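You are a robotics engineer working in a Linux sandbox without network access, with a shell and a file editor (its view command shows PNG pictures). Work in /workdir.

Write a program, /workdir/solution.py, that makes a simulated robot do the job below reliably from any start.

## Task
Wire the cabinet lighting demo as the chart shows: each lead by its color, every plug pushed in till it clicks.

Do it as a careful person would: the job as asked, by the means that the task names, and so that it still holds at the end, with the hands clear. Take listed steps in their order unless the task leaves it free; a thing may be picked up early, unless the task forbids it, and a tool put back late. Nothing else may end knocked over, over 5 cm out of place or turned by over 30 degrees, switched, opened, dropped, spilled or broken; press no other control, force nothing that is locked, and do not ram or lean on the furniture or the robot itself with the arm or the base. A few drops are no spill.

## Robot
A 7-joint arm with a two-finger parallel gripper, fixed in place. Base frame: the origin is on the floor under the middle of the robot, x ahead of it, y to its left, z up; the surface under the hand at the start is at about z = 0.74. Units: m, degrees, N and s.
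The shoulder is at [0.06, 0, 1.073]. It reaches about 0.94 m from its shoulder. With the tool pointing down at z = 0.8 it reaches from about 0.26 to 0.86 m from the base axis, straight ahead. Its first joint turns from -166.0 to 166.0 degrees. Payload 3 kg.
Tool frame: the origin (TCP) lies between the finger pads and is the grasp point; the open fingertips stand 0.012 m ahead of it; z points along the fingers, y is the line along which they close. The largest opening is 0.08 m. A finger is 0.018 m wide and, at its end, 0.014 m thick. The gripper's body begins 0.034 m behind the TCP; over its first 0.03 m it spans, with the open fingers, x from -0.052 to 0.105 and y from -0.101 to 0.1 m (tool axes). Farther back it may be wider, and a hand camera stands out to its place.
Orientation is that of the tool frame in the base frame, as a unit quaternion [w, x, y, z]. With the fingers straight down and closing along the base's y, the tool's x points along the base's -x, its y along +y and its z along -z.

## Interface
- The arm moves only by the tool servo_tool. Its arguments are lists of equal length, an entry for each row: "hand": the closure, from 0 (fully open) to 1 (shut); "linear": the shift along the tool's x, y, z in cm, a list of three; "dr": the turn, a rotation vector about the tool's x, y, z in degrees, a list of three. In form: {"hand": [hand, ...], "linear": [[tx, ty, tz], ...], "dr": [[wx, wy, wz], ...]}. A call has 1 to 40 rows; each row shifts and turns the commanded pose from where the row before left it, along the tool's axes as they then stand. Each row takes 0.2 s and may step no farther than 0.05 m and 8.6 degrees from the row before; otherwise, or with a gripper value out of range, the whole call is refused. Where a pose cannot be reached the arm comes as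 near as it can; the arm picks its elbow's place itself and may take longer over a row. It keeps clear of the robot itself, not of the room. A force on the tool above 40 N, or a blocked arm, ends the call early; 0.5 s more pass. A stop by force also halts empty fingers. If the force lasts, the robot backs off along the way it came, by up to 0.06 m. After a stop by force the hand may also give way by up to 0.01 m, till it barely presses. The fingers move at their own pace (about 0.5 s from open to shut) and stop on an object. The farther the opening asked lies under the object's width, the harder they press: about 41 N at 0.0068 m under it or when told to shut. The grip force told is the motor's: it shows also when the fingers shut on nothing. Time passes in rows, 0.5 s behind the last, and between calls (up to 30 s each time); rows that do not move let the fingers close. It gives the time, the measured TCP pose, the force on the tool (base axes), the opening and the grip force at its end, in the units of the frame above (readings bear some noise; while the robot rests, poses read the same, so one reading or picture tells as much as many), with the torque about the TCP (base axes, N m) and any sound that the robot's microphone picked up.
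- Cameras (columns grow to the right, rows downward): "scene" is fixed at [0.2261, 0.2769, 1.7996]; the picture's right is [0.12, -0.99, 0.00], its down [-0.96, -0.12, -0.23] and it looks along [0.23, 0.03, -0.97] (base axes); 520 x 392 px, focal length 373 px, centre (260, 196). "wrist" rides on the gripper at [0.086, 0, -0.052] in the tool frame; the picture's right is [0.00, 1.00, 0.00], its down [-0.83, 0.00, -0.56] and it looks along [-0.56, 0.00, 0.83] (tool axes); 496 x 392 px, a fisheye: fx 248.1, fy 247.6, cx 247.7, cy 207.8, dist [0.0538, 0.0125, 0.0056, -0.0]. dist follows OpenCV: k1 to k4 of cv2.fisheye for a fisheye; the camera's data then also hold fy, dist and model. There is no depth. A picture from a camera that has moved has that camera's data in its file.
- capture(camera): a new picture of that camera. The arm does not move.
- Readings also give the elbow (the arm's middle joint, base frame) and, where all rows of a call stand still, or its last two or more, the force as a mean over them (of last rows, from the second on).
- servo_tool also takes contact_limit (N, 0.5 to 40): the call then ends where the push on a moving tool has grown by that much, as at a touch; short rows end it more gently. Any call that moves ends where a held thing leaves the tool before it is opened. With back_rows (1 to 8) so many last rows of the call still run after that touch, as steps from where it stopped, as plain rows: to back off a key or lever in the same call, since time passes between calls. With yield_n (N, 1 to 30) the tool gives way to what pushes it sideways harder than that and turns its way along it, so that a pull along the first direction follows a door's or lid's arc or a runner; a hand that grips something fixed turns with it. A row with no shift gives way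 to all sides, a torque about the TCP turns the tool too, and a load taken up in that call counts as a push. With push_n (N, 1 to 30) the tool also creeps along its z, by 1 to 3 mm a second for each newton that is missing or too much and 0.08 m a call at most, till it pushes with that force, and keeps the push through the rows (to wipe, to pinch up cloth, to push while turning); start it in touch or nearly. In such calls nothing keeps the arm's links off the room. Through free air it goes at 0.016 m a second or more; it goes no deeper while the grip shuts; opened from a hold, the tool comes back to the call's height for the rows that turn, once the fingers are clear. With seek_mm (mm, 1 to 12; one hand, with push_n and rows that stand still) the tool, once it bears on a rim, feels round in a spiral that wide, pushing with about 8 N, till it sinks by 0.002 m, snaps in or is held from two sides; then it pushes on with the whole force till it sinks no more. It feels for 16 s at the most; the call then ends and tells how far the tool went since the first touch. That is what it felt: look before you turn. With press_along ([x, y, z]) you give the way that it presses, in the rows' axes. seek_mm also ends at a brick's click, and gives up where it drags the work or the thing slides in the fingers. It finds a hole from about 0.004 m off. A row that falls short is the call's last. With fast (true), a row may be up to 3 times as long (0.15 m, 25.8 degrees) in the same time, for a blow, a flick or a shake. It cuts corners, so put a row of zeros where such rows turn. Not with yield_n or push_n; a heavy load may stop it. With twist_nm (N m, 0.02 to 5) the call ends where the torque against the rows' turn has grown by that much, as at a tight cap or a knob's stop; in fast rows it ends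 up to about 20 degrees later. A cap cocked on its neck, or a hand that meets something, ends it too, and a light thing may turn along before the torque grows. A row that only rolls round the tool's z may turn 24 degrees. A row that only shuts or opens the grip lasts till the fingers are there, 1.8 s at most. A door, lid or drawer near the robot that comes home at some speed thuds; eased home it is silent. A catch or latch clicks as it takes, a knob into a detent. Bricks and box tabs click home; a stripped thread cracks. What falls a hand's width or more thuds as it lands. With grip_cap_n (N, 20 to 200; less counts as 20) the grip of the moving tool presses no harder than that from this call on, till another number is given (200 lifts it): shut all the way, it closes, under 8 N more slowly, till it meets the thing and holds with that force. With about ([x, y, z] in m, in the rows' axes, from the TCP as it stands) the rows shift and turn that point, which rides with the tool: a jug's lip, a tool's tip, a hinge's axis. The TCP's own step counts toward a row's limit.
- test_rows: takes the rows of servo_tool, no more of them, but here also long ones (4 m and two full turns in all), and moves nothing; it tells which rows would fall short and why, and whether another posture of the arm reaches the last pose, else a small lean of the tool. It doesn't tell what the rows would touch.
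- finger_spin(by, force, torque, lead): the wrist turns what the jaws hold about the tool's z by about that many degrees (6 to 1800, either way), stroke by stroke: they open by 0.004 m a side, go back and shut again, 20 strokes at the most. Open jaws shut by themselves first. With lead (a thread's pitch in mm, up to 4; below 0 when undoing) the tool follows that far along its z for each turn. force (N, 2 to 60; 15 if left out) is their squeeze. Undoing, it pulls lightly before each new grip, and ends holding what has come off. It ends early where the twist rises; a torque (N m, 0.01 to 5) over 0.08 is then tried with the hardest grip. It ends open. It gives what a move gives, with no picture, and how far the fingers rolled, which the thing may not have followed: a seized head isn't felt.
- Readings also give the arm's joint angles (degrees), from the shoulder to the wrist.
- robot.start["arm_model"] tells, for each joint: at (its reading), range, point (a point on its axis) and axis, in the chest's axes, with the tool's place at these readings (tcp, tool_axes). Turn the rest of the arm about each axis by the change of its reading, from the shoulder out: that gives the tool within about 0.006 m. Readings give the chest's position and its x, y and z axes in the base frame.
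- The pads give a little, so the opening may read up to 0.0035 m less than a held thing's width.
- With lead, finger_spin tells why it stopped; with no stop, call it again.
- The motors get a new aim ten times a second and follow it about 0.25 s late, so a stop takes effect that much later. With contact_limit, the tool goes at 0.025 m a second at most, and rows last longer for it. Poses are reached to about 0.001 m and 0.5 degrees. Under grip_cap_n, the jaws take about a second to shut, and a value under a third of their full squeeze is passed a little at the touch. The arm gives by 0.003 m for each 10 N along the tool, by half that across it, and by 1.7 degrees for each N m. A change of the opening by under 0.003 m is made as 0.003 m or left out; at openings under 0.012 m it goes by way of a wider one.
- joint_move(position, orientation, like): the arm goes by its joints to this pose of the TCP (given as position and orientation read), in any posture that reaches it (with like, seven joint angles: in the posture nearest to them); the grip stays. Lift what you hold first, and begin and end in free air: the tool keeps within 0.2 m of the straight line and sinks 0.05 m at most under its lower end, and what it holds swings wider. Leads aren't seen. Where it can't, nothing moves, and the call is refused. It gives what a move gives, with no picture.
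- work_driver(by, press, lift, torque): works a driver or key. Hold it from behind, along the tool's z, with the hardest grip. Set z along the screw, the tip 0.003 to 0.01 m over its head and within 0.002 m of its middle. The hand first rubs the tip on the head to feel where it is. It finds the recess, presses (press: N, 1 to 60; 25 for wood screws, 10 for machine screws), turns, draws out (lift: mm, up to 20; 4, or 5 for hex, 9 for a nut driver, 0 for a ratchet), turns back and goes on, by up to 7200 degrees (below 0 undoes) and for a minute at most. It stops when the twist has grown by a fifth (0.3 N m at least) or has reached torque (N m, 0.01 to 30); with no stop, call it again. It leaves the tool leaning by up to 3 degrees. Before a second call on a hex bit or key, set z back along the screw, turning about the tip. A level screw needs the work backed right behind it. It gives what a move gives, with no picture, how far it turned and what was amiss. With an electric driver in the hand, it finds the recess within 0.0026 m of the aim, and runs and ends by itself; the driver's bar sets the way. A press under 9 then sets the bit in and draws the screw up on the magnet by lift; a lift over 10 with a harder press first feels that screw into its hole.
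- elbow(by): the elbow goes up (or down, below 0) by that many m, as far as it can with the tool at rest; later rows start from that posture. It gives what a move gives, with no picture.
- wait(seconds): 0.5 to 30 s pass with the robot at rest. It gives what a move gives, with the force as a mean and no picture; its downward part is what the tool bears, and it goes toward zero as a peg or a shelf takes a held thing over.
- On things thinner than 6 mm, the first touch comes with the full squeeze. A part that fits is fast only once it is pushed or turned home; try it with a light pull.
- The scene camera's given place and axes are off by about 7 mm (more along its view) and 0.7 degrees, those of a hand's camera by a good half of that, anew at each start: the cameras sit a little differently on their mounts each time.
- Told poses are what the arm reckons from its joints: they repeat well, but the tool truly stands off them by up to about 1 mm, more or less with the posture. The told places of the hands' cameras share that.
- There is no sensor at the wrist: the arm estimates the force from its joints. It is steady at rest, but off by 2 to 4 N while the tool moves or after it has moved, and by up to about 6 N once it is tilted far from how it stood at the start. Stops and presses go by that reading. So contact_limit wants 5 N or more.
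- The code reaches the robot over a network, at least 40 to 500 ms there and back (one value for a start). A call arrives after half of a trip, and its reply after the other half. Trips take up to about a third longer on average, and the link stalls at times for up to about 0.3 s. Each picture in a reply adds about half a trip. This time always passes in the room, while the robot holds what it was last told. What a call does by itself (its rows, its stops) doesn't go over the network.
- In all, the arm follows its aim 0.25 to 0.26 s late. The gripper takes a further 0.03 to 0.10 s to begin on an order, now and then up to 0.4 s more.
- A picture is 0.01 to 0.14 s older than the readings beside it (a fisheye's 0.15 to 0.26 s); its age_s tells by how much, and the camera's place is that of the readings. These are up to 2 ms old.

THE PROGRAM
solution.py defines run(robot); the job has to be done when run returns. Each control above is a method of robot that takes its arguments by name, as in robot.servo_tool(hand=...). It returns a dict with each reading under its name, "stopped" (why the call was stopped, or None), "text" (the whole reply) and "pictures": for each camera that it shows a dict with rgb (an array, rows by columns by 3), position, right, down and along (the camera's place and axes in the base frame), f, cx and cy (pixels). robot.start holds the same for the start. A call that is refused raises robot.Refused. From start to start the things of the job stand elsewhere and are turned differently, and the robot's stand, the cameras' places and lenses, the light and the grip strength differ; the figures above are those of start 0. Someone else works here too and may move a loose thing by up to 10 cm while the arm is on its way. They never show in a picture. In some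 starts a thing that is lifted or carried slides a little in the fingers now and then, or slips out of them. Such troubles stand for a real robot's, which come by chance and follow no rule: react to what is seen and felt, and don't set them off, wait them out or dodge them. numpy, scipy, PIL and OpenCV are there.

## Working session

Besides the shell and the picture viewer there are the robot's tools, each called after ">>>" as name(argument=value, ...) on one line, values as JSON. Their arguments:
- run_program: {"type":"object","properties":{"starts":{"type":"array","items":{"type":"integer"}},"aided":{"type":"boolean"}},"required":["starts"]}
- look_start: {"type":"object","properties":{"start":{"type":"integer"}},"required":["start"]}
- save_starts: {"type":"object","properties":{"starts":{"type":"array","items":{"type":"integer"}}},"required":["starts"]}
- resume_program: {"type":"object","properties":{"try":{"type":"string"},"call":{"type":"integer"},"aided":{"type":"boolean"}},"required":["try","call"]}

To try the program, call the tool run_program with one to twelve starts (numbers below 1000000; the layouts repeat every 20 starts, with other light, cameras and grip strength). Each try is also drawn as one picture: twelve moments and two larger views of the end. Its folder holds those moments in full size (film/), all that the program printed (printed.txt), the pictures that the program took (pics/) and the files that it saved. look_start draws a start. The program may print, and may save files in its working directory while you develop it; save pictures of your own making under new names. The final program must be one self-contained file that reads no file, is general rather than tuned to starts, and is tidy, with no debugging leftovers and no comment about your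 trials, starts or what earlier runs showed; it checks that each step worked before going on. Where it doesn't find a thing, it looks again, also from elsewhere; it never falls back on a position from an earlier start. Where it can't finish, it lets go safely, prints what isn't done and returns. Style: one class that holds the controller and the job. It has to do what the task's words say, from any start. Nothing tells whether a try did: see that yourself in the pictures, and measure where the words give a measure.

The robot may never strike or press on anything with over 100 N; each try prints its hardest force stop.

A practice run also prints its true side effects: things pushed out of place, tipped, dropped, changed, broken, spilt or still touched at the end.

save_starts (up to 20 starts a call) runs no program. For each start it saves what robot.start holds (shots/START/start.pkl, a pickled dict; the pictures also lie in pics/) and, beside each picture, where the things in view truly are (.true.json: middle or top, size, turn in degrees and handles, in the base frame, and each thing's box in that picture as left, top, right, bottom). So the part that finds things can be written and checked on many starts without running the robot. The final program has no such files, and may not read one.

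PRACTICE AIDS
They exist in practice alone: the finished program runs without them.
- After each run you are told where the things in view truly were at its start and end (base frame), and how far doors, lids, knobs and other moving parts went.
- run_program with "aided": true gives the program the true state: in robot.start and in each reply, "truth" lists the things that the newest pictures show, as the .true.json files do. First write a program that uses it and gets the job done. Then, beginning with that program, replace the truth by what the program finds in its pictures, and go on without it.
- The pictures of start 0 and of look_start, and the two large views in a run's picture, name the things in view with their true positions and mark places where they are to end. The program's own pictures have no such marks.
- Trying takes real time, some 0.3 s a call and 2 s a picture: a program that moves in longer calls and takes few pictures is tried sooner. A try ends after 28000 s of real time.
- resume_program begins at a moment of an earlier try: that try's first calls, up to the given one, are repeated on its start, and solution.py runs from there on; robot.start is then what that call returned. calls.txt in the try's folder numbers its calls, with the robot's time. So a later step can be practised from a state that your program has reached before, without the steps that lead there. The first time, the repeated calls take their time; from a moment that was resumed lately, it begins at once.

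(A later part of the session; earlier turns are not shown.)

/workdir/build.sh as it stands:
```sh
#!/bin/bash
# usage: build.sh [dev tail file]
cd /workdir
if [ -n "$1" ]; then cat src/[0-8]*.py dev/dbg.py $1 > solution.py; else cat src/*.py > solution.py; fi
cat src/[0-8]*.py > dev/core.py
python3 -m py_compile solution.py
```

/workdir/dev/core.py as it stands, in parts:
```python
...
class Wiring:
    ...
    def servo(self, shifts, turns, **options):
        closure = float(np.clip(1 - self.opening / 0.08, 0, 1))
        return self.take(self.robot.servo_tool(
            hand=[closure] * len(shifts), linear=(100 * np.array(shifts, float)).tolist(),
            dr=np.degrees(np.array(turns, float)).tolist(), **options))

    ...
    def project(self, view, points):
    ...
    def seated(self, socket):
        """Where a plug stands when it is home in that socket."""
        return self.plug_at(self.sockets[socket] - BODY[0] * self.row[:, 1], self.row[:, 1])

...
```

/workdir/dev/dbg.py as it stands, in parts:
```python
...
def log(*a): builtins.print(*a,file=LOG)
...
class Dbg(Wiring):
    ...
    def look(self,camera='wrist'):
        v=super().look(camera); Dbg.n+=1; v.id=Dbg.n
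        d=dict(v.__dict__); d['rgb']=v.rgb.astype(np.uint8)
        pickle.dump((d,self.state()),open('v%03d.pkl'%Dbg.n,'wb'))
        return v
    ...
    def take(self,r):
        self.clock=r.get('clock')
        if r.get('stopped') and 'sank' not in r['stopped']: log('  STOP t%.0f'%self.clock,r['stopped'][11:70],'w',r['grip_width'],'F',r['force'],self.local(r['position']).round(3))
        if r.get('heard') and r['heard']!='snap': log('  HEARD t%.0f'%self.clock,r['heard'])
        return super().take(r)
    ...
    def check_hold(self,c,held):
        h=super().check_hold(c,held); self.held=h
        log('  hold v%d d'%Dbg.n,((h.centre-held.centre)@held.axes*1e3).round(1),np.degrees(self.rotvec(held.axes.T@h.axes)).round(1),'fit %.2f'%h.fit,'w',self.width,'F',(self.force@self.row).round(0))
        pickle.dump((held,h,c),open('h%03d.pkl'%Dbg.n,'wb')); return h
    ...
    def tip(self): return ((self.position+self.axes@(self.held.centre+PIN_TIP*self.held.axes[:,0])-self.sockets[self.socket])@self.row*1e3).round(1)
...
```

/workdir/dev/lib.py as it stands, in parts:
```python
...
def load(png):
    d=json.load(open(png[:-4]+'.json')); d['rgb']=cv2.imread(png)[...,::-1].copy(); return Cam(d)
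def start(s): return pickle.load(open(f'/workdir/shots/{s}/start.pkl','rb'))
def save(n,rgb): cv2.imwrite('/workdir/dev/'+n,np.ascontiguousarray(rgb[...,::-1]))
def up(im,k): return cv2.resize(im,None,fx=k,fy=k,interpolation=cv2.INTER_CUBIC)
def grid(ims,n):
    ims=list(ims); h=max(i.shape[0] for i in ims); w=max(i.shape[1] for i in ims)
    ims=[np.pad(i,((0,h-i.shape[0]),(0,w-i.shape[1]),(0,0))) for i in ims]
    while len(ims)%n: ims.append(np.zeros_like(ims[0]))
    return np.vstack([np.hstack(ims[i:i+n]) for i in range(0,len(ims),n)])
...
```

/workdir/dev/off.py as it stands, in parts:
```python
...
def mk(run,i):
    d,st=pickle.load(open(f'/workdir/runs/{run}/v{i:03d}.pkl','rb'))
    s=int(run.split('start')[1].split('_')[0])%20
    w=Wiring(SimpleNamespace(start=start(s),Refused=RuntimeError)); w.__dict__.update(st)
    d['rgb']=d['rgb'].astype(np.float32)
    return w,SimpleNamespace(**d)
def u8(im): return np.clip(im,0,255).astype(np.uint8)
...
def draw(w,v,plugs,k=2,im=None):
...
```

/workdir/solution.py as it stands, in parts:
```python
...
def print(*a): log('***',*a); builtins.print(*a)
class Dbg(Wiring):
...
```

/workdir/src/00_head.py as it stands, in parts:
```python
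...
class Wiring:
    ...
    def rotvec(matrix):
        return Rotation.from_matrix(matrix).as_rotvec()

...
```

```bash
cd /workdir && cat dev/off.py dev/h.py dev/g2.py dev/fin.py; grep -n -i "seek" runs/011_start5/calls.txt | cut -c1-500 | head -20
```

```text
from lib import *
import core
from core import *
def mk(run,i):
    d,st=pickle.load(open(f'/workdir/runs/{run}/v{i:03d}.pkl','rb'))
    s=int(run.split('start')[1].split('_')[0])%20
    w=Wiring(SimpleNamespace(start=start(s),Refused=RuntimeError)); w.__dict__.update(st)
    d['rgb']=d['rgb'].astype(np.float32)
    return w,SimpleNamespace(**d)
def u8(im): return np.clip(im,0,255).astype(np.uint8)
def truth(s):
    T={}
    for c in ['scene','wrist']:
        for t in json.load(open(f'/workdir/shots/{s%20}/pics/000_{c}.true.json'))['things']:
            if 'plug' in t['name']: T[(t['name'].split()[0],tuple(t['centre']))]=t['yaw']+90
    return T
def draw(w,v,plugs,k=2,im=None):
    if im is None: im=np.ascontiguousarray(up(u8(v.rgb),k))
    for p in plugs:
        C=np.array(list(product((-1,1),repeat=3)))*BODY
        px=(w.project(v,p.centre+C@p.axes.T)+0.5)*k-0.5
        for a in range(8):
            for b in range(a):
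                if bin(a^b).count('1')==1: cv2.line(im,tuple((px[a]*8).round().astype(int)),tuple((px[b]*8).round().astype(int)),(255,255,255),1,cv2.LINE_AA,3)
        t=(w.project(v,p.centre+0.024*p.axes[:,0])+0.5)*k-0.5
        cv2.circle(im,tuple(t.round().astype(int)),2,(0,255,255),-1)
    return im
from off import *
import sys
run=sys.argv[1]; ims=[]
fs=sorted(glob.glob(f'/workdir/runs/{run}/h*.pkl'))
if len(sys.argv)>2: fs=[f for f in fs if int(f[-7:-4]) in map(int,sys.argv[2:])]
for f in fs:
    i=int(f[-7:-4]); w,v=mk(run,i); held,h,c=pickle.load(open(f,'rb'))
    P,A=v.tool
    p=SimpleNamespace(centre=P+A@h.centre,axes=A@h.axes)
    k=4
    raw=np.ascontiguousarray(up(u8(v.rgb),k))
    im=draw(w,v,[p],k)
    cx,cy=w.project(v,P).astype(int)
    sl=np.s_[(cy-65)*k:(cy+35)*k,(cx-30)*k:(cx+30)*k]
    im=np.ascontiguousarray(cv2.addWeighted(im,0.35,raw,0.65,0)[sl][::-1,::-1]); cv2.putText(im,'%d %.2f'%(i,h.fit),(5,20),0,0.6,(0,255,255),2)
    ims.append(im)
save('g.png',grid(ims,6))
from off import *
import sys
n=int(sys.argv[1]); ims=[]
for a in sys.argv[2:]:
    r,i=a.split(':'); w,v=mk(r,int(i)); im=np.ascontiguousarray(u8(v.rgb)[::-1,::-1]); cv2.putText(im,a,(5,20),0,0.6,(0,255,255),2); ims.append(im)
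save('g.png',grid(ims,n))
from off import *
import sys
ims=[]
for r in sys.argv[1:]:
    n=len(glob.glob(f'/workdir/runs/{r}/v*.pkl'))
    acc=None
    for i in range(n-3,n+1):
        w,v=mk(r,i)
        P=w.plane(w.world((-0.02,0.03,0.022)),w.row[:,0],-w.row[:,1],(0.89,0.25),0.0012)
        px=w.project(v,P); im=w.sample(v.rgb,px); ok=w.sample(w.hidden(v),px,1)<0.5
        d=np.abs(w.local(P)[...,0]-w.local(v.position)[0])+10*(~ok)
        if acc is None: acc,best=im,d
        else: m=d<best; acc[m]=im[m]; best=np.minimum(best,d)
    im=np.ascontiguousarray(u8(acc*1.15)); cv2.putText(im,r,(5,200),0,0.6,(0,255,255),2); ims.append(im)
save('g.png',grid(ims,2))
```

```bash
cd /workdir && for s in 17 3 5 12 15 7; do echo == $s; grep -B4 -A4 "NO SNAP" runs/011_start$s/log.txt | cut -c1-170 | head -40; done
```

```text
== 17
  hover v60 [ 0.6  0.1 -0.2] [ 2.  1. -1.] fit 0.81
  STOP t648 row 11: the force on the tool changed by as much as was ask w 0.0269 F [-0.2, -0.8, 0.8] [ 0.599 -0.123  0.016]
  shut w11.2 h16.2
  hold v61 d [ 1.8 -0.2  1.7] [-0.2 -3.2  0.5] fit 0.65 w 0.0112 F [ 0. -1.  1.]
  push [ 0.1 -4.3  0.3] -> [-0.2  6.8  0. ] 5.0s [  1. -10.   0.] NO SNAP
  STOP t668 row 3: the force on the tool changed by as much as was aske w 0.0112 F [-5.1, -6.1, 0.6] [ 0.575 -0.033  0.04 ]
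  hold v62 d [ 1.3 -0.3 -1.1] [-0.1 -3.6  0.1] fit 0.79 w 0.0112 F [ 0. -8. -0.]
  push [ 0.8 -2.9  0.3] -> [-0.2  6.9  0.2] 17.7s [ 1. -9. -0.] NO SNAP
  STOP t690 row 2: the force on the tool changed by as much as was aske w 0.0112 F [-0.1, -2.0, 0.3] [ 0.576 -0.032  0.043]
  hold v63 d [ 1.7  0.4 -1.3] [-0.1  2.4  0. ] fit 0.87 w 0.0112 F [ 1. -1.  0.]
  push [ 0.1 -3.8 -0.8] -> [-0.8 13.1 -0.8] 4.2s [ 1. -9.  1.] OK
RED t704 v64 (0.700 -0.129 b-41 f0.91 s0.96) (0.766 -0.177 b-38 f0.88 s1.00)
== 3
 take (0.214 -0.082 b-20 f0.87 s0.98) v17 -> 3 cord 40 {} clut 0 tilt 15 back 5 sw 0 op 26
  hover v18 [ 0.3 -0.1 -0.2] [0. 2. 0.] fit 0.87
  shut w11.3 h15.0
  hold v19 d [0.1 1.4 1.4] [-0.1  0.2  0.1] fit 0.80 w 0.0113 F [-2. -1. -0.]
  push [ 0.2 -3.8 -0.6] -> [-0.5  8.5  0.4] 9.9s [-1. -8. -1.] NO SNAP
  STOP t131 row 2: the force on the tool changed by as much as was aske w 0.0113 F [-3.7, -3.6, 0.2] [ 0.306 -0.022  0.04 ]
  hold v20 d [ 0.2 -0.1 -0.3] [-0.   2.2 -0.2] fit 0.62 w 0.0113 F [ 0. -5.  0.]
  STOP t134 row 4: the force on the tool changed by as much as was aske w 0.0113 F [-5.1, -4.1, 0.6] [ 0.306 -0.024  0.039]
  push [-0.2  5.  -0.1] -> [0.1 6.6 0.2] 16.8s [-1. -8. -1.] NO SNAP
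  STOP t152 row 2: the force on the tool changed by as much as was aske w 0.0113 F [-1.5, -0.8, 1.5] [ 0.306 -0.023  0.041]
  hold v21 d [-0.1  0.  -0.5] [-0.   2.6  0.2] fit 0.82 w 0.0113 F [-0. -1.  2.]
  push [-0.2 -4.2 -0.1] -> [-0.2  7.3  1.1] 10.9s [ 0. -8. -1.] NO SNAP
*** Trying again: the purple plug did not click in dimmer IN.
  STOP t167 row 2: the force on the tool changed by as much as was aske w 0.0113 F [-4.1, -3.6, 1.1] [ 0.306 -0.024  0.041]
  STOP t168 row 2: the force on the tool changed by as much as was aske w 0.0113 F [-2.9, -3.5, 1.9] [ 0.306 -0.024  0.041]
PURPLE t175 v22 (0.318 0.001 b4 f0.69 s0.98)
--
 take (0.626 -0.097 b-17 f0.89 s0.99) v57 -> 11 cord 40 {} clut 0 tilt 20 back 5 sw 0 op 26
  hover v58 [ 0.4  0.  -0.4] [-0.  3.  0.] fit 0.86
  shut w11.3 h15.3
  hold v59 d [ 0.1  1.4 -1.3] [ 0.1 14.3 -0.1] fit 0.76 w 0.0113 F [-2.  1. -2.]
  push [-0.1 -3.2  0.3] -> [-0.   5.3 -5.9] 15.3s [-0. -8. -2.] NO SNAP
  hold v60 d [-0.2  0.2  1.3] [ 0.  -5.3  0.1] fit 0.76 w 0.0113 F [-1.  1. -3.]
  push [ 0.4 -4.   0.4] -> [-0.3 11.  -2.5] 4.1s [ -2. -10.  -2.] OK
ORANGE t693 v61 (0.281 -0.070 b-19 f0.60 s0.91) (0.357 -0.095 b-19 f0.87 s1.00)
 take (0.357 -0.095 b-19 f0.87 s1.00) v61 -> 5 cord 40 {} clut 0 tilt 15 back 5 sw 0 op 26
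== 5
 take (0.623 -0.099 b-9 f0.83 s0.99) v52 -> 11 cord 40 {} clut 0 tilt 20 back 5 sw 0 op 26
  hover v53 [ 0.8 -0.  -1.5] [-3. -4. -1.] fit 0.79
  shut w11.1 h15.7
  hold v54 d [0.3 1.9 1.5] [ 0.2 10.9  0.6] fit 0.76 w 0.0111 F [ 1.  1. -1.]
  push [-0.4 -4.2  0. ] -> [-0.7  5.  -4.8] 12.6s [  0. -10.  -2.] NO SNAP
  hold v55 d [-0.  -0.   0.5] [ 0.2 -1.7  0.2] fit 0.72 w 0.0111 F [ 0. -2. -1.]
  push [-0.  -4.4  0. ] -> [-0.6  5.7 -3.1] 5.5s [ -2. -10.  -1.] NO SNAP
  hold v56 d [ 0.1  0.2 -0.5] [ 0.1 -0.   0.1] fit 0.79 w 0.0111 F [-2.  0. -1.]
  push [-0.2 -4.5 -0.1] -> [-1.1  6.8 -3.2] 6.8s [  0. -11.  -1.] NO SNAP
*** Trying again: the green plug did not click in lights PLINTH.
GREEN t670 v57 (0.792 -0.076 b-50 f0.82 s0.99)
 take (0.791 -0.076 b-48 f0.90 s1.00) v58 -> 11 cord 40 {} clut 0 tilt 20 back 5 sw 12 op 31
  hover v59 [ 0.3  0.1 -0.3] [4. 1. 2.] fit 0.82
== 12
 take (0.426 -0.155 b36 f0.89 s0.98) v23 -> 7 cord 40 {} clut 0 tilt 15 back 5 sw 0 op 26
  hover v24 [-0.1  0.2  0.5] [ 1.  2. -1.] fit 0.82
  shut w11.2 h15.6
  hold v25 d [ 0.3 -0.7  1. ] [0.  0.3 0.1] fit 0.78 w 0.0112 F [ 0. -0. -1.]
  push [ 0.3 -4.1  0.1] -> [-0.1  5.4  0.4] 10.1s [-1. -7.  1.] NO SNAP
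  hold v26 d [ 0.2 -0.1  0.1] [ 0.  -0.2 -0. ] fit 0.78 w 0.0112 F [0. 0. 1.]
  push [-0.7 -4.5 -0.2] -> [-0.  10.   0.5] 10.6s [ 0. -8.  1.] OK
GREEN t226 v27 (0.628 -0.095 b-6 f0.88 s0.98)
 take (0.628 -0.095 b-6 f0.88 s0.98) v27 -> 11 cord 40 {} clut 0 tilt 20 back 5 sw 0 op 26
== 15
 take (0.627 -0.097 b-7 f0.86 s0.99) v40 -> 11 cord 40 {} clut 0 tilt 20 back 5 sw 0 op 26
  hover v41 [ 0.5  0.3 -0.3] [-0.  1. -1.] fit 0.84
  shut w11.3 h15.4
  hold v42 d [-0.3  1.3  1.7] [-0.   0.9 -0.1] fit 0.48 w 0.0113 F [-1.  1. -1.]
  push [-0.4 -4.1  0.7] -> [-0.6  8.7  1.4] 9.9s [ 1. -8. -2.] NO SNAP
  STOP t450 row 2: the force on the tool changed by as much as was aske w 0.0113 F [-4.3, -3.2, -1.9] [ 0.791 -0.02   0.04 ]
  hold v43 d [-0.3 -0.4 -0.1] [-0.  -0.2  0. ] fit 0.50 w 0.0113 F [ 4.  1. -5.]
  STOP t453 row 3: the force on the tool changed by as much as was aske w 0.0113 F [-7.2, -4.1, -1.3] [ 0.79  -0.024  0.04 ]
  push [-0.5  4.7  1.4] -> [-0.5  8.4  1.3] 9.5s [ 1. -7. -3.] NO SNAP
  STOP t464 row 3: the force on the tool changed by as much as was aske w 0.0113 F [1.4, -2.7, -3.1] [ 0.79 -0.02  0.04]
  hold v44 d [-0.3  0.2  0.1] [-0.1  0.  -0. ] fit 0.49 w 0.0113 F [ 6.  4. -5.]
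  push [-1.6 -3.8  1.4] -> [-0.6  9.2  1.1] 9.5s [ 2. -6. -4.] OK
ORANGE t488 v45 (0.323 -0.072 b2 f0.88 s1.00) (0.403 -0.068 b5 f0.90 s1.00)
== 7
 take (0.617 -0.117 b-31 f0.89 s1.00) v32 -> 11 cord 40 {} clut 1 tilt 20 back 5 sw 0 op 26
  hover v33 [-0.  -0.2  0.2] [0. 4. 1.] fit 0.79
  shut w11.3 h15.8
  hold v34 d [ 0.4 -0.5 -0.4] [ 0.1 -0.3 -0.2] fit 0.56 w 0.0111 F [ 3. -0.  0.]
  push [-0.6 -4.3  0.1] -> [-0.1  6.5 -0.4] 9.3s [  0. -10.   1.] NO SNAP
  hold v35 d [ 0.  -0.1 -0.4] [-0.1  3.   0.1] fit 0.61 w 0.0111 F [3. 0. 0.]
  push [ 0.7 -4.5 -0.5] -> [-0.5 11.7 -1.5] 10.1s [ 4. -9. -0.] OK
ORANGE t367 v36 (0.282 -0.127 b-7 f0.89 s1.00) (0.359 -0.134 b-12 f0.87 s1.00)
 take (0.359 -0.134 b-12 f0.87 s1.00) v36 -> 5 cord 36 {} clut 0 tilt 15 back 5 sw 0 op 26
```

```bash
cd /workdir && cat dev/lib.py dev/t_base.py | head -60; grep -h "push" runs/01[01]_start*/log.txt | grep OK | awk '{print $(NF-5),$(NF-4),$(NF-3),$(NF-2)}' | grep -o "[0-9.]*s" | sort -n | uniq -c | tr '\n' ' '
```

```text
import numpy as np, cv2, json, pickle, glob, os
from scipy.spatial.transform import Rotation as Rot
class Cam:
    def __init__(s,d):
        s.d=d
        s.p=np.array(d['position'],float); R=np.array([d['right'],d['down'],d['along']],float).T
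        u,_,vt=np.linalg.svd(R); s.R=u@vt
        s.f=np.array([d['f'],d.get('fy',d['f'])]); s.c=np.array([d['cx'],d['cy']]); s.k=np.array(d['dist']) if 'dist' in d else None
        s.rgb=d.get('rgb')
    def proj(s,P):
        q=(np.asarray(P,float)-s.p)@s.R
        if s.k is None: return q[...,:2]/q[...,2:]*s.f+s.c
        r=np.linalg.norm(q[...,:2],axis=-1); t=np.arctan2(r,q[...,2]); t2=t*t
        td=t*(1+t2*(s.k[0]+t2*(s.k[1]+t2*(s.k[2]+t2*s.k[3]))))
        return q[...,:2]*(td/np.maximum(r,1e-12))[...,None]*s.f+s.c
    def ray(s,uv):
        m=(np.asarray(uv,float)-s.c)/s.f
        if s.k is None: q=np.concatenate([m,np.ones_like(m[...,:1])],-1)
        else:
            td=np.linalg.norm(m,axis=-1); t=td.copy()
            for _ in range(12):
                t2=t*t; t=td/(1+t2*(s.k[0]+t2*(s.k[1]+t2*(s.k[2]+t2*s.k[3]))))
            q=np.concatenate([m*(np.sin(t)/np.maximum(td,1e-12))[...,None],np.cos(t)[...,None]],-1)
        q=q/np.linalg.norm(q,axis=-1,keepdims=True)
        return q@s.R.T
    def onz(s,uv,z):
        r=s.ray(uv); return s.p+r*((z-s.p[2])/r[...,2])[...,None]
def load(png):
    d=json.load(open(png[:-4]+'.json')); d['rgb']=cv2.imread(png)[...,::-1].copy(); return Cam(d)
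def start(s): return pickle.load(open(f'/workdir/shots/{s}/start.pkl','rb'))
def save(n,rgb): cv2.imwrite('/workdir/dev/'+n,np.ascontiguousarray(rgb[...,::-1]))
def up(im,k): return cv2.resize(im,None,fx=k,fy=k,interpolation=cv2.INTER_CUBIC)
def grid(ims,n):
    ims=list(ims); h=max(i.shape[0] for i in ims); w=max(i.shape[1] for i in ims)
    ims=[np.pad(i,((0,h-i.shape[0]),(0,w-i.shape[1]),(0,0))) for i in ims]
    while len(ims)%n: ims.append(np.zeros_like(ims[0]))
    return np.vstack([np.hstack(ims[i:i+n]) for i in range(0,len(ims),n)])
def warp(c,O,ax,ay,nx,ny,res):
    i,j=np.meshgrid(np.arange(nx),np.arange(ny))
    P=np.asarray(O)+i[...,None]*res*np.asarray(ax)+j[...,None]*res*np.asarray(ay)
    uv=c.proj(P).astype(np.float32)
    return cv2.remap(c.rgb,uv[...,0],uv[...,1],cv2.INTER_CUBIC)
def run(robot):
    w=Dbg(robot); w.find_row(); w.survey()
    w.wanted='purple yellow yellow purple orange orange red green blue blue red green'.split()
    seen={c:[] for c in HUES}
    for s in (0.08,0.3,0.52,0.74):
        v=w.look_down(w.world((s,-0.12,0)),0.17)
        for c in HUES:
            for p in w.loose_plugs(v,c):
                if abs(w.local(p.centre)[0]-s)<0.2 and all(np.linalg.norm(p.centre-q)>0.015 for q in seen[c]): seen[c].append(p.centre)
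    for c in ['yellow','orange','blue','purple','green','red']:
        socks=[k for k in range(12) if w.wanted[k]==c]; pl=sorted(seen[c],key=lambda p:w.local(p)[0])
        pairs=sorted(zip(pl,socks),key=lambda x:np.linalg.norm(x[0]-w.sockets[x[1]]))
        for p,k in pairs:
            print(c,k,w.clock)
            try: w.insert(c,w.pick(c,p,k),k)
            except Trouble as e:
                print('TROUBLE',e); w.grip(0.03); w.slide(w.position+0.05*UP)
    for s in (0.7,0.42,0.15): w.look_down(w.world((s,-0.1,0)),0.17)
      2 3.6s       1 3.8s       1 4.0s       6 4.1s      17 4.2s      21 4.3s      30 4.4s      25 4.5s      23 4.6s      14 4.7s       8 4.8s       9 4.9s       4 5.0s       2 5.1s       3 5.2s       2 5.3s       1 5.4s       1 6.1s       1 7.7s       2 9.3s       1 9.5s       1 9.6s       1 9.7s       2 10.0s       2 10.1s       1 10.2s       1 10.3s       1 10.5s       1 10.6s       1 11.0s       3 11.4s       1 11.7s       1 12.3s       1 17.2s 
```

```bash
cd /workdir && cat > dev/mkres.py <<'EOF'
# usage: mkres.py run viewid bodyfile : builds solution.py that resumes with the state at that view
import sys,pickle,base64,subprocess,os,json
run,i,body=sys.argv[1],int(sys.argv[2]),sys.argv[3]
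d,st=pickle.load(open(f'/workdir/runs/{run}/v{i:03d}.pkl','rb'))
s=int(run.split('start')[1].split('_')[0])%20
S=pickle.load(open(f'/workdir/shots/{s}/start.pkl','rb'))
keep={k:S[k] for k in ('arm_model','chest position')}
hf=f'/workdir/runs/{run}/h{i:03d}.pkl'
H=pickle.load(open(hf,'rb')) if os.path.exists(hf) else None
blob=base64.b64encode(pickle.dumps((st,keep,H))).decode()
open('/workdir/dev/_res.py','w').write(f'''
import base64
def resumed(robot,opening=0):
    st,keep,H=pickle.loads(base64.b64decode("{blob}"))
    r=SimpleNamespace(start={{**robot.start,**keep}})
    w=Dbg(r); w.robot=robot; w.__dict__.update(st); w.opening=opening
    if H: w.held=H[1]; w.colour=H[2]
    return w
'''+open(body).read())
subprocess.run(['/workdir/build.sh','dev/_res.py'])
EOF
awk '$2>645 && $2<672' runs/011_start17/calls.txt; echo; awk '$2>108 && $2<135' runs/011_start3/calls.txt; python3 -c "
import pickle;S=pickle.load(open('/workdir/shots/0/start.pkl','rb'));print([k for k in S])"
```

```text
377 645.2 s servo_tool
378 648.5 s servo_tool
379 649.8 s servo_tool
380 652.5 s servo_tool
381 656.2 s servo_tool
382 658.1 s servo_tool
383 659.4 s wait
384 659.6 s capture
385 661.4 s servo_tool
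386 666.4 s servo_tool
387 667.7 s servo_tool
388 668.9 s wait
389 669.1 s capture
390 670.9 s servo_tool

75 109.3 s servo_tool
76 112.2 s servo_tool
77 115.2 s servo_tool
78 117.0 s servo_tool
79 118.1 s wait
80 118.3 s capture
81 120.0 s servo_tool
82 129.9 s servo_tool
83 130.9 s servo_tool
84 132.1 s wait
85 132.3 s capture
86 133.8 s servo_tool
['stopped', 'text', 'clock', 'position', 'orientation', 'force', 'ft_torque', 'grip_width', 'finger_force', 'joint angles', 'elbow', 'chest position', 'chest axes', 'pictures', 'arm_model']
```

```bash
cd /workdir && cat > dev/t_jam.py <<'EOF'
def run(robot):
    w=resumed(robot); w.socket=3
    along=(w.axes.T@w.row[:,1]).tolist()
    def show(r): builtins.print(w.tip(),(w.force@w.row).round(1),(np.array(r['ft_torque'])@w.row).round(2),r['text'][:420].replace('\n',' | '))
    builtins.print(w.tip())
    r=w.servo(np.zeros((3,3)),np.zeros((3,3)),push_n=22,seek_mm=3,press_along=along); show(r)
    w.look()
    for f in (22,30):
        r=w.servo(np.zeros((8,3)),np.zeros((8,3)),push_n=f,press_along=along); show(r)
        w.look()
EOF
python3 dev/mkres.py 011_start3 19 dev/t_jam.py
```

```text
(no output)
```

>>> resume_program(try="011_start3", call=81)

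```text
start 3: the program ran to its end; ended at 138 s after 9 calls; force stops 0; side effects: led purple lead b is still touched; picture: runs/012_start3/film.png
truly, at the start (base frame, m): purple lead middle [0.343, 0.452, 0.743]; purple plug middle [0.386, 0.561, 0.746], turned -41.0 degrees; purple plug middle [0.446, 0.508, 0.746], turned -41.0 degrees; yellow lead middle [0.271, 0.538, 0.743]; yellow plug middle [0.281, 0.655, 0.746], turned -25.0 degrees; yellow plug middle [0.354, 0.621, 0.746], turned -25.0 degrees; orange lead middle [0.422, 0.39, 0.743]; orange plug middle [0.503, 0.473, 0.746], turned -64.0 degrees; orange plug middle [0.538, 0.401, 0.746], turned -64.0 degrees; red lead middle [0.695, 0.034, 0.743]; red plug middle [0.753, 0.135, 0.746], turned -50.0 degrees; red plug middle [0.804, 0.074, 0.746], turned -50.0 degrees; green lead middle [0.539, 0.276, 0.743]; green plug middle [0.584, 0.383, 0.746], turned -43.0 degrees; green plug middle [0.643, 0.329, 0.746], turned -43.0 degrees; blue lead middle [0.523, 0.123, 0.74]
truly, at the end (base frame, m): purple lead middle [0.41, 0.513, 0.755]; purple plug middle [0.393, 0.661, 0.77], turned -45.0 degrees; purple plug middle [0.559, 0.496, 0.77], turned -45.0 degrees; yellow lead middle [0.271, 0.538, 0.743]; yellow plug middle [0.281, 0.655, 0.746], turned -25.0 degrees; yellow plug middle [0.354, 0.621, 0.746], turned -25.0 degrees; orange lead middle [0.422, 0.39, 0.743]; orange plug middle [0.503, 0.473, 0.746], turned -64.0 degrees; orange plug middle [0.538, 0.401, 0.746], turned -64.0 degrees; red lead middle [0.695, 0.034, 0.743]; red plug middle [0.753, 0.135, 0.746], turned -50.0 degrees; red plug middle [0.804, 0.074, 0.746], turned -50.0 degrees; green lead middle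 [0.539, 0.276, 0.743]; green plug middle [0.584, 0.383, 0.746], turned -43.0 degrees; green plug middle [0.643, 0.329, 0.746], turned -43.0 degrees; blue lead middle [0.523, 0.123, 0.74]
[ 0.4 -4.  -0.7]
[-0.5  8.4  0.5] [-0.7 -8.3 -1.2] [ 0.22 -0.16 -0.09] clock: 129.9 | position: [0.5551, 0.4918, 0.7796] | orientation: [0.1, -0.377, 0.92, 0.045] | force: [1.0, 2.2, -3.3] | mean force: [-6.38, -5.4, -1.23] | ft_torque: [0.04, -0.27, -0.09] | grip_width: 0.0113 | finger_force: 30.1 | joint angles: [40.0, 45.8, 4.7, 100.2, -7.3, 21.6, 4.9] | elbow: [0.2729, 0.188, 1.2339] | joints allow a turn about the tool's z of: [150.0, -240.0] | the tool went since the first touch: [0.0039, 0.0042, 0.001
[-0.2 10.3 -0.2] [ -0.7 -18.9   4.5] [ 0.14 -0.3   0.09] clock: 133.5 | position: [0.5567, 0.4931, 0.7792] | orientation: [0.097, -0.377, 0.92, 0.042] | force: [-14.5, -13.2, 4.3] | mean force: [-13.9, -12.89, 4.48] | ft_torque: [-0.11, -0.31, 0.09] | grip_width: 0.0113 | finger_force: 29.9 | joint angles: [40.0, 46.3, 4.8, 99.1, -7.3, 22.7, 4.7] | elbow: [0.2739, 0.1892, 1.2321] | joints allow a turn about the tool's z of: [150.0, -240.0] | chest position: [-0.0005, -0.0003, 1.0728] | chest axes
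[-0.2 11.5 -2.1] [ -1.2 -27.6   5.5] [ 0.07 -0.35  0.11] clock: 137.1 | position: [0.5577, 0.4939, 0.7775] | orientation: [0.092, -0.378, 0.92, 0.042] | force: [-21.6, -19.2, 5.9] | mean force: [-20.37, -18.6, 5.51] | ft_torque: [-0.2, -0.3, 0.11] | grip_width: 0.0113 | finger_force: 29.8 | joint angles: [39.9, 46.9, 4.9, 98.3, -7.2, 23.6, 4.6] | elbow: [0.2749, 0.1899, 1.229] | joints allow a turn about the tool's z of: [150.0, -240.0] | chest position: [-0.0006, -0.0005, 1.0731] | chest axes: [
```

```bash
cd /workdir && cat runs/012_start3/log.txt runs/012_start3/calls.txt; cd dev; python3 -c "
from off import *
w,v=mk('011_start3',19); print(w.seated(3).centre, w.seated(0).centre)
ims=[]
for r,i in (('011_start3',19),('012_start3',1),('012_start3',2),('012_start3',3)):
    w,v=mk(r,i); P,A=v.tool; k=4
    cx,cy=w.project(v,P).astype(int)
    raw=np.ascontiguousarray(up(u8(v.rgb),k)); im=draw(w,v,[w.seated(3)],k)
    ims.append(np.ascontiguousarray(cv2.addWeighted(im,0.35,raw,0.65,0)[(cy-65)*k:(cy+35)*k,(cx-40)*k:(cx+40)*k][::-1,::-1]))
save('g.png',grid(ims,4))"
```

```text
1 3.6 s joint_move
2 4.7 s wait
3 4.8 s capture
4 7.3 s joint_move
5 8.4 s wait
6 8.5 s capture
7 11.1 s joint_move
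8 12.8 s joint_move
9 14.0 s wait
10 14.1 s capture
11 16.7 s joint_move
12 17.8 s wait
13 18.0 s capture
14 20.2 s joint_move
15 21.3 s wait
16 21.4 s capture
17 23.3 s joint_move
18 24.5 s wait
19 24.6 s capture
20 26.6 s joint_move
21 27.7 s wait
22 27.9 s capture
23 30.1 s joint_move
24 31.2 s wait
25 31.3 s capture
26 33.4 s joint_move
27 34.5 s wait
28 34.6 s capture
29 37.5 s joint_move
30 38.6 s wait
31 38.8 s capture
32 41.0 s joint_move
33 42.1 s wait
34 42.3 s capture
35 43.9 s joint_move
36 45.0 s wait
37 45.2 s capture
38 47.3 s joint_move
39 48.5 s wait
40 48.6 s capture
41 54.6 s joint_move
42 56.0 s joint_move
43 57.4 s joint_move
44 58.5 s wait
45 58.7 s capture
46 60.5 s servo_tool
47 61.9 s joint_move
48 63.4 s joint_move
49 64.5 s wait
50 64.7 s capture
51 67.2 s servo_tool
52 70.1 s servo_tool
53 71.3 s servo_tool
54 74.0 s servo_tool
55 78.0 s servo_tool
56 79.8 s servo_tool
57 81.0 s wait
58 81.1 s capture
59 82.9 s servo_tool
60 87.5 s servo_tool
61 88.7 s servo_tool
62 90.5 s servo_tool
63 91.8 s joint_move
64 93.2 s joint_move
65 94.4 s wait
66 94.6 s capture
67 95.9 s servo_tool
68 97.3 s joint_move
69 98.7 s joint_move
70 99.8 s wait
71 100.0 s capture
72 102.5 s servo_tool
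73 105.4 s servo_tool
74 106.7 s servo_tool
75 109.3 s servo_tool
76 112.2 s servo_tool
77 115.2 s servo_tool
78 117.0 s servo_tool
79 118.1 s wait
80 118.3 s capture
81 120.0 s servo_tool
82 129.9 s servo_tool
83 131.0 s wait
84 131.2 s capture
85 133.5 s servo_tool
86 134.6 s wait
87 134.7 s capture
88 137.1 s servo_tool
89 138.2 s wait
90 138.3 s capture
[0.55900178 0.49700674 0.77003537] [0.39288909 0.66324384 0.76999463]
```

View /workdir/dev/g.png

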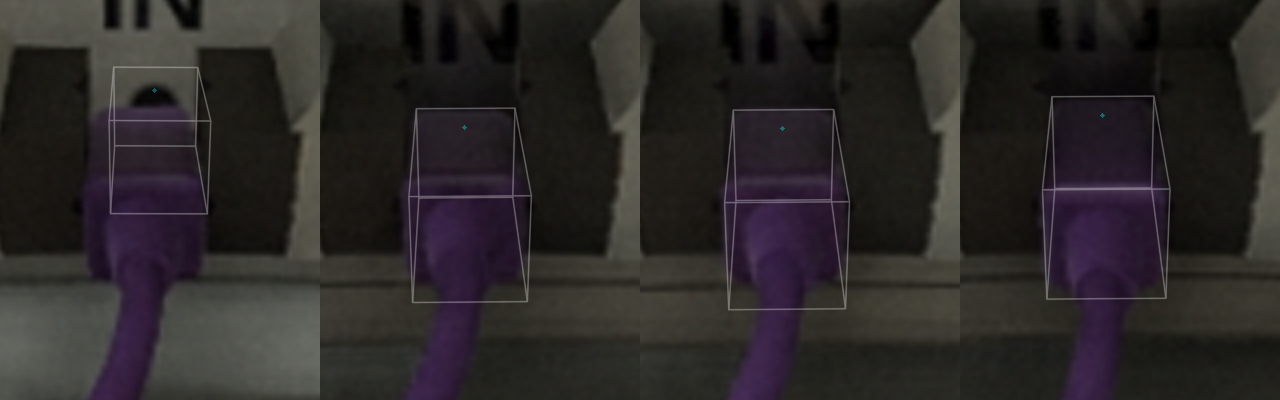

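```bash
cd /workdir && cat > dev/t_jam.py <<'EOF'
import re
def run(robot):
    w=resumed(robot); w.socket=3
    along=(w.axes.T@w.row[:,1]).tolist()
    def show(r):
        t=r['text']; t=re.sub(r'(position|orientation|joint angles|elbow|chest position|chest axes|joints allow[^:]*|ft_torque|force): .*\n','',t)
        builtins.print(w.tip(),(w.force@w.row).round(1),(np.array(r['ft_torque'])@w.row).round(2),t.replace('\n',' | ')[:400])
        T=w.robot.capture(camera='wrist').get('truth')
        for x in (T if isinstance(T,list) else T.get('things',[]) if T else []):
            if 'purple plug' in x['name'] and np.linalg.norm(np.array(x['centre'])-w.seated(3).centre)<0.05: builtins.print('   ',((np.array(x['centre'])-w.seated(3).centre)@w.row*1e3).round(1),{k:v for k,v in x.items() if k not in('box',)})
    r=w.robot.wait(seconds=0.5); show(w.take(r))
    r=w.servo(np.zeros((3,3)),np.zeros((3,3)),push_n=22,seek_mm=3,press_along=along); show(r)
    for f in (15,22,30):
        r=w.servo(np.zeros((8,3)),np.zeros((8,3)),push_n=f,press_along=along); show(r)
EOF
python3 dev/mkres.py 011_start3 19 dev/t_jam.py
```

```text
(no output)
```

>>> resume_program(try="011_start3", call=81, aided=true)

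```text
start 3: the program ran to its end; ended at 133 s after 10 calls; force stops 0; side effects: led purple lead b is still touched; picture: runs/013_start3/film.png
truly, at the start (base frame, m): purple lead middle [0.343, 0.452, 0.743]; purple plug middle [0.386, 0.561, 0.746], turned -41.0 degrees; purple plug middle [0.446, 0.508, 0.746], turned -41.0 degrees; yellow lead middle [0.271, 0.538, 0.743]; yellow plug middle [0.281, 0.655, 0.746], turned -25.0 degrees; yellow plug middle [0.354, 0.621, 0.746], turned -25.0 degrees; orange lead middle [0.422, 0.39, 0.743]; orange plug middle [0.503, 0.473, 0.746], turned -64.0 degrees; orange plug middle [0.538, 0.401, 0.746], turned -64.0 degrees; red lead middle [0.695, 0.034, 0.743]; red plug middle [0.753, 0.135, 0.746], turned -50.0 degrees; red plug middle [0.804, 0.074, 0.746], turned -50.0 degrees; green lead middle [0.539, 0.276, 0.743]; green plug middle [0.584, 0.383, 0.746], turned -43.0 degrees; green plug middle [0.643, 0.329, 0.746], turned -43.0 degrees; blue lead middle [0.523, 0.123, 0.74]
truly, at the end (base frame, m): purple lead middle [0.411, 0.513, 0.755]; purple plug middle [0.393, 0.661, 0.77], turned -45.0 degrees; purple plug middle [0.559, 0.496, 0.77], turned -45.0 degrees; yellow lead middle [0.271, 0.538, 0.743]; yellow plug middle [0.281, 0.655, 0.746], turned -25.0 degrees; yellow plug middle [0.354, 0.621, 0.746], turned -25.0 degrees; orange lead middle [0.422, 0.39, 0.743]; orange plug middle [0.503, 0.473, 0.746], turned -64.0 degrees; orange plug middle [0.538, 0.401, 0.746], turned -64.0 degrees; red lead middle [0.695, 0.034, 0.743]; red plug middle [0.753, 0.135, 0.746], turned -50.0 degrees; red plug middle [0.804, 0.074, 0.746], turned -50.0 degrees; green lead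 middle [0.539, 0.276, 0.743]; green plug middle [0.584, 0.383, 0.746], turned -43.0 degrees; green plug middle [0.643, 0.329, 0.746], turned -43.0 degrees; blue lead middle [0.523, 0.123, 0.74]
[ 0.4 -4.  -0.6] [-1.1 -2.1 -1.6] [ 0.3  -0.28 -0.07] clock: 121.2 | mean grip_width: 0.0113 | finger_chest axes: [[1.0, 0.0, 0.0], [0.0, 1.0, 0.0], [0.0, 0.0, 1.0]]
    [  1.4 -15.6  -0. ] {'name': 'purple plug', 'centre': [0.549, 0.485, 0.77], 'size': [0.012, 0.012, 0.048], 'yaw': -45.0, 'tilt': 90, 'foot_top_z': [0.763, 0.776]}
[-0.3 10.2 -0.8] [-0.9 -9.2  0.4] [ 0.29 -0.23 -0.02] clock: 125.5 | mean grip_width: 0.0113 | finger_the tool went since the first touch: [0.0054, 0.0055, 0.0006] | heard: snap | stopped in row 3: it sank and bears again, or is held from two sides; the commanded pose is now the measured one
    [ 1.4 -1.4 -0. ] {'name': 'purple plug', 'centre': [0.559, 0.495, 0.77], 'size': [0.012, 0.012, 0.048], 'yaw': -45.0, 'tilt': 89, 'foot_top_z': [0.764, 0.776]}
[-0.3 10.3 -0.9] [ -1.5 -14.3   4. ] [ 0.32 -0.26 -0.02] clock: 128.0 | mean grip_width: 0.0113 | finger_chest axes: [[1.0, 0.0, 0.0003], [0.0, 1.0, 0.0003], [-0.0003, -0.0003, 1.0]]
    [ 1.4 -1.4 -0. ] {'name': 'purple plug', 'centre': [0.559, 0.495, 0.77], 'size': [0.012, 0.012, 0.048], 'yaw': -45.0, 'tilt': 89, 'foot_top_z': [0.764, 0.777]}
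[-0.3 10.3 -1. ] [ -1.3 -21.8   6.1] [ 0.33 -0.25 -0.03] clock: 130.4 | mean grip_width: 0.0113 | finger_chest axes: [[1.0, 0.0, 0.0005], [0.0, 1.0, 0.0004], [-0.0005, -0.0004, 1.0]]
    [ 1.4 -1.4 -0. ] {'name': 'purple plug', 'centre': [0.559, 0.495, 0.77], 'size': [0.012, 0.012, 0.048], 'yaw': -45.0, 'tilt': 89, 'foot_top_z': [0.764, 0.777]}
[-0.1 10.9 -1.5] [ -1.4 -28.2   6.8] [ 0.12 -0.25  0.04] clock: 132.8 | mean grip_width: 0.0113 | finger_chest axes: [[1.0, 0.0, 0.0005], [0.0, 1.0, 0.0005], [-0.0005, -0.0005, 1.0]]
    [ 0.7 -0.7 -0. ] {'name': 'purple plug', 'centre': [0.559, 0.496, 0.77], 'size': [0.012, 0.012, 0.048], 'yaw': -45.0, 'tilt': 90, 'foot_top_z': [0.764, 0.776]}
```

```bash
cd /workdir/dev && cat > h3.py <<'EOF'
from off import *
import sys
ims=[]
for a in sys.argv[1:]:
    run,i=a.split(':'); i=int(i); w,v=mk(run,i); held,h,c=pickle.load(open(f'/workdir/runs/{run}/h{i:03d}.pkl','rb'))
    P,A=v.tool; k=4
    raw=np.ascontiguousarray(up(u8(v.rgb*1.5),k))
    cx,cy=w.project(v,P).astype(int)
    sl=np.s_[(cy-65)*k:(cy+35)*k,(cx-25)*k:(cx+25)*k]
    col=[]
    for x in (held,h):
        im=draw(w,v,[SimpleNamespace(centre=P+A@x.centre,axes=A@x.axes)],k,raw.copy())
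        col.append(np.ascontiguousarray(cv2.addWeighted(im,0.35,raw,0.65,0)[sl][::-1,::-1]))
    cv2.putText(col[0],a[4:],(5,20),0,0.6,(0,255,255),2); cv2.putText(col[1],'%.2f'%h.fit,(5,20),0,0.6,(0,255,255),2)
    ims.append(np.vstack(col))
save('g.png',grid(ims,8))
EOF
python3 h3.py 011_start3:59 011_start3:60 011_start5:54 011_start5:56 011_start15:42 011_start7:34 011_start17:61 011_start3:19
```

```text
(no output)
```

View /workdir/dev/g.png

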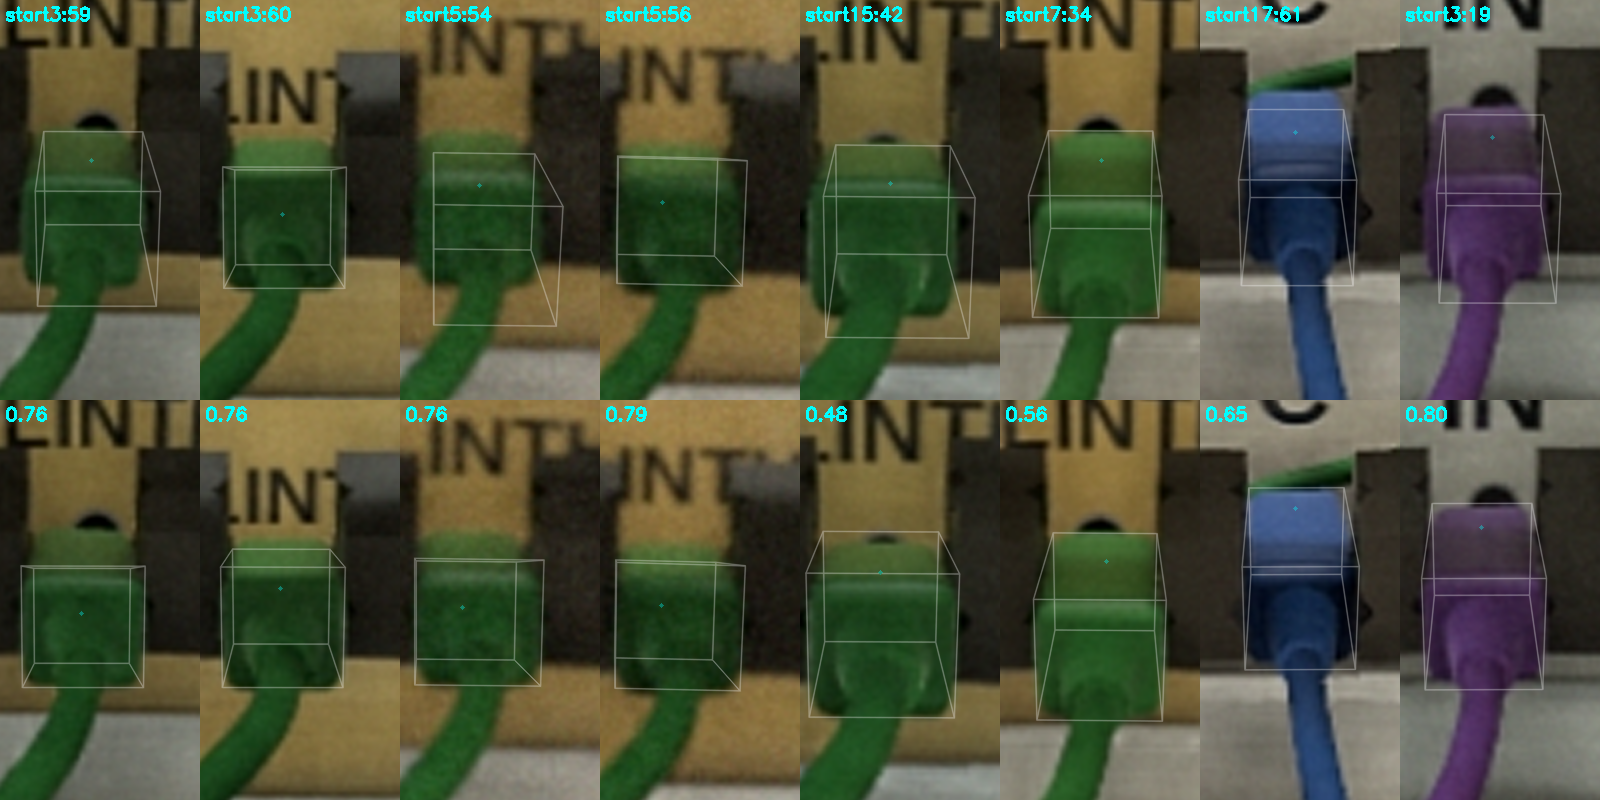

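```bash
cd /workdir/dev && cat > hs.py <<'EOF'
from off import *
import sys,re
from multiprocessing import Pool
def one(f):
    run=f.split('/')[-2]; i=int(f[-7:-4]); w,v=mk(run,i); held,h0,c=pickle.load(open(f,'rb'))
    P,A=v.tool; w.position,w.axes=P,A; w.look=lambda *a: v
    h=w.check_hold(c,held)
    k=int(np.argmin(np.linalg.norm(w.sockets-P,axis=1)))
    L=open(f'/workdir/runs/{run}/log.txt').read()
    m=re.search(r'hold v%d d.*\n(?:.*STOP.*\n)?  push \[.*?\] -> \[(.*?)\] (\S+)s .*\] (OK|NO)'%i,L)
    first=not hasattr(held,'fit')
    tip=lambda x: A@(x.centre+0.024*x.axes[:,0])@w.row*1e3
    end=np.array(m.group(1).split(),float) if m else np.full(3,np.nan)
    return dict(run=run,i=i,c=c,k=k,first=first,ok=m and m.group(3)=='OK',fit=h.fit,pitch=np.degrees(w.rotvec(held.axes.T@h.axes))[1],d=(h.centre-held.centre)@held.axes*1e3,
      err=end+tip(h)-tip(h0),err0=end+tip(held)-tip(h0))
if __name__=='__main__':
    fs=sorted(f for p in sys.argv[1:] for f in glob.glob(f'/workdir/runs/{p}_start*/h*.pkl'))
    R=[r for r in Pool(8).map(one,fs) if r['first']]
    pickle.dump(R,open('hs.pkl','wb'))
    for k in range(12):
        S=[r for r in R if r['k']==k]; O=[r for r in S if r['ok']]
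        f=lambda x:'%5.1f±%.1f'%(np.mean(x),np.std(x))
        print(k,S[0]['c'][:3],len(S),len(O),'fit %.2f min %.2f'%(np.mean([r['fit'] for r in S]),min(r['fit'] for r in S)),'pitch',f([r['pitch'] for r in S]),'dz',f([r['d'][2] for r in S]),'| err s',f([r['err'][0] for r in O]),'h',f([r['err'][2] for r in O]),'| prior s',f([r['err0'][0] for r in O]),'h',f([r['err0'][2] for r in O]),'n',f([r['err'][1] for r in O]))
EOF
nproc; time python3 hs.py 010 011
```

```text
2
0 pur 16 16 fit 0.80 min 0.58 pitch  -0.2±0.8 dz   0.8±0.6 | err s  -0.2±0.4 h  -0.4±0.2 | prior s   0.5±1.0 h  -1.4±0.8 n  10.7±0.7
1 yel 16 16 fit 0.84 min 0.76 pitch   0.1±0.5 dz  -0.2±0.4 | err s  -0.2±0.1 h  -0.2±0.2 | prior s   0.4±1.0 h   0.0±0.6 n  10.7±0.5
2 yel 16 16 fit 0.84 min 0.74 pitch   0.0±0.6 dz   0.3±0.5 | err s  -0.2±0.2 h  -0.2±0.3 | prior s   0.4±0.9 h  -0.6±0.5 n  10.6±0.6
3 pur 16 15 fit 0.80 min 0.66 pitch  -0.1±1.0 dz   0.8±0.6 | err s  -0.2±0.2 h  -0.3±0.2 | prior s   0.3±1.0 h  -1.1±0.6 n  10.9±0.6
4 ora 16 16 fit 0.85 min 0.66 pitch  -0.6±1.0 dz   0.1±0.5 | err s  -0.0±0.3 h  -0.4±0.3 | prior s   0.5±1.0 h  -0.7±0.7 n  11.0±0.5
5 ora 16 16 fit 0.82 min 0.60 pitch  -1.0±1.2 dz   0.0±0.9 | err s  -0.3±0.3 h  -0.3±0.3 | prior s   0.4±0.9 h  -0.7±0.8 n  11.1±0.5
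6 red 16 16 fit 0.85 min 0.70 pitch   0.6±2.1 dz   0.6±0.7 | err s  -0.1±0.2 h  -0.1±0.3 | prior s   0.5±1.0 h  -0.4±1.0 n  10.4±0.9
7 gre 16 15 fit 0.81 min 0.64 pitch  -0.4±0.6 dz   0.6±0.4 | err s  -0.1±0.3 h  -0.3±0.3 | prior s   0.5±1.0 h  -1.0±0.5 n  11.1±0.5
8 blu 16 15 fit 0.83 min 0.65 pitch  -0.4±0.8 dz   0.5±0.6 | err s  -0.2±0.2 h  -0.5±0.1 | prior s   0.5±0.9 h  -1.0±0.6 n  11.6±0.4
9 blu 16 16 fit 0.76 min 0.47 pitch   1.4±1.4 dz   0.8±0.5 | err s  -0.2±0.2 h  -0.8±0.3 | prior s   0.4±1.0 h  -1.0±0.5 n  11.3±1.3
10 red 16 16 fit 0.74 min 0.62 pitch   0.8±1.2 dz   0.5±0.3 | err s  -0.1±0.2 h  -0.6±0.4 | prior s   0.4±1.0 h  -0.8±0.6 n  10.9±0.4
11 gre 17 13 fit 0.55 min 0.41 pitch   2.2±4.1 dz   1.0±1.0 | err s  -0.2±0.4 h  -0.1±0.8 | prior s   0.5±0.9 h  -0.8±0.8 n  10.8±0.8
real	0m3.777s
user	0m5.881s
sys	0m1.405s
```

```bash
cd /workdir/dev && python3 -c "
from off import *
for run,i in (('011_start3',59),('011_start5',54),('011_start15',42),('011_start7',34)):
    w,v=mk(run,i); P,A=v.tool; cx,cy=w.project(v,P).astype(int)
    held,h,c=pickle.load(open(f'/workdir/runs/{run}/h{i:03d}.pkl','rb')); cx=int(w.project(v,P+A@h.centre)[0])+5
    rgb=(cv2.GaussianBlur(v.rgb,(0,0),0.6)/w.white)[cy-22:cy+12,cx][::-1]
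    r,g,b=rgb.T; a=r-(g+b)/2; bb=.866*(g-b)
    print(run); print(' '.join('%d/%d'%(x,y) for x,y in zip(np.degrees(np.arctan2(bb,a)),np.hypot(a,bb))))
"
```

```text
011_start3
42/34 43/34 43/33 43/32 42/32 41/30 43/28 47/25 58/22 74/21 86/22 89/22 88/22 90/21 93/21 94/21 96/20 95/20 96/20 100/20 110/20 116/20 118/21 120/22 120/23 121/24 122/23 123/23 124/23 123/23 122/24 123/25 123/25 123/25
011_start5
41/38 41/37 43/36 43/36 42/35 41/34 42/34 44/33 49/31 61/28 76/27 88/27 95/26 98/26 98/26 96/25 97/25 100/24 103/22 107/20 117/18 121/19 119/20 117/22 116/23 117/23 118/22 119/22 120/25 121/26 122/26 122/26 123/26 124/26
011_start15
43/39 43/38 43/38 42/36 42/36 43/36 43/36 43/36 42/34 42/32 44/28 51/23 64/22 74/23 81/26 83/26 83/26 84/26 86/26 89/25 97/24 105/22 113/21 119/21 120/21 120/22 119/24 118/24 120/24 120/24 120/23 121/23 122/23 122/23
011_start7
42/39 42/38 41/38 41/37 41/34 41/26 41/17 46/10 72/9 96/15 107/22 110/28 109/30 108/31 108/30 106/29 103/27 100/25 97/25 97/25 97/25 96/25 95/25 97/25 100/25 104/25 109/25 116/24 119/25 120/27 119/29 120/29 119/29 120/29
```

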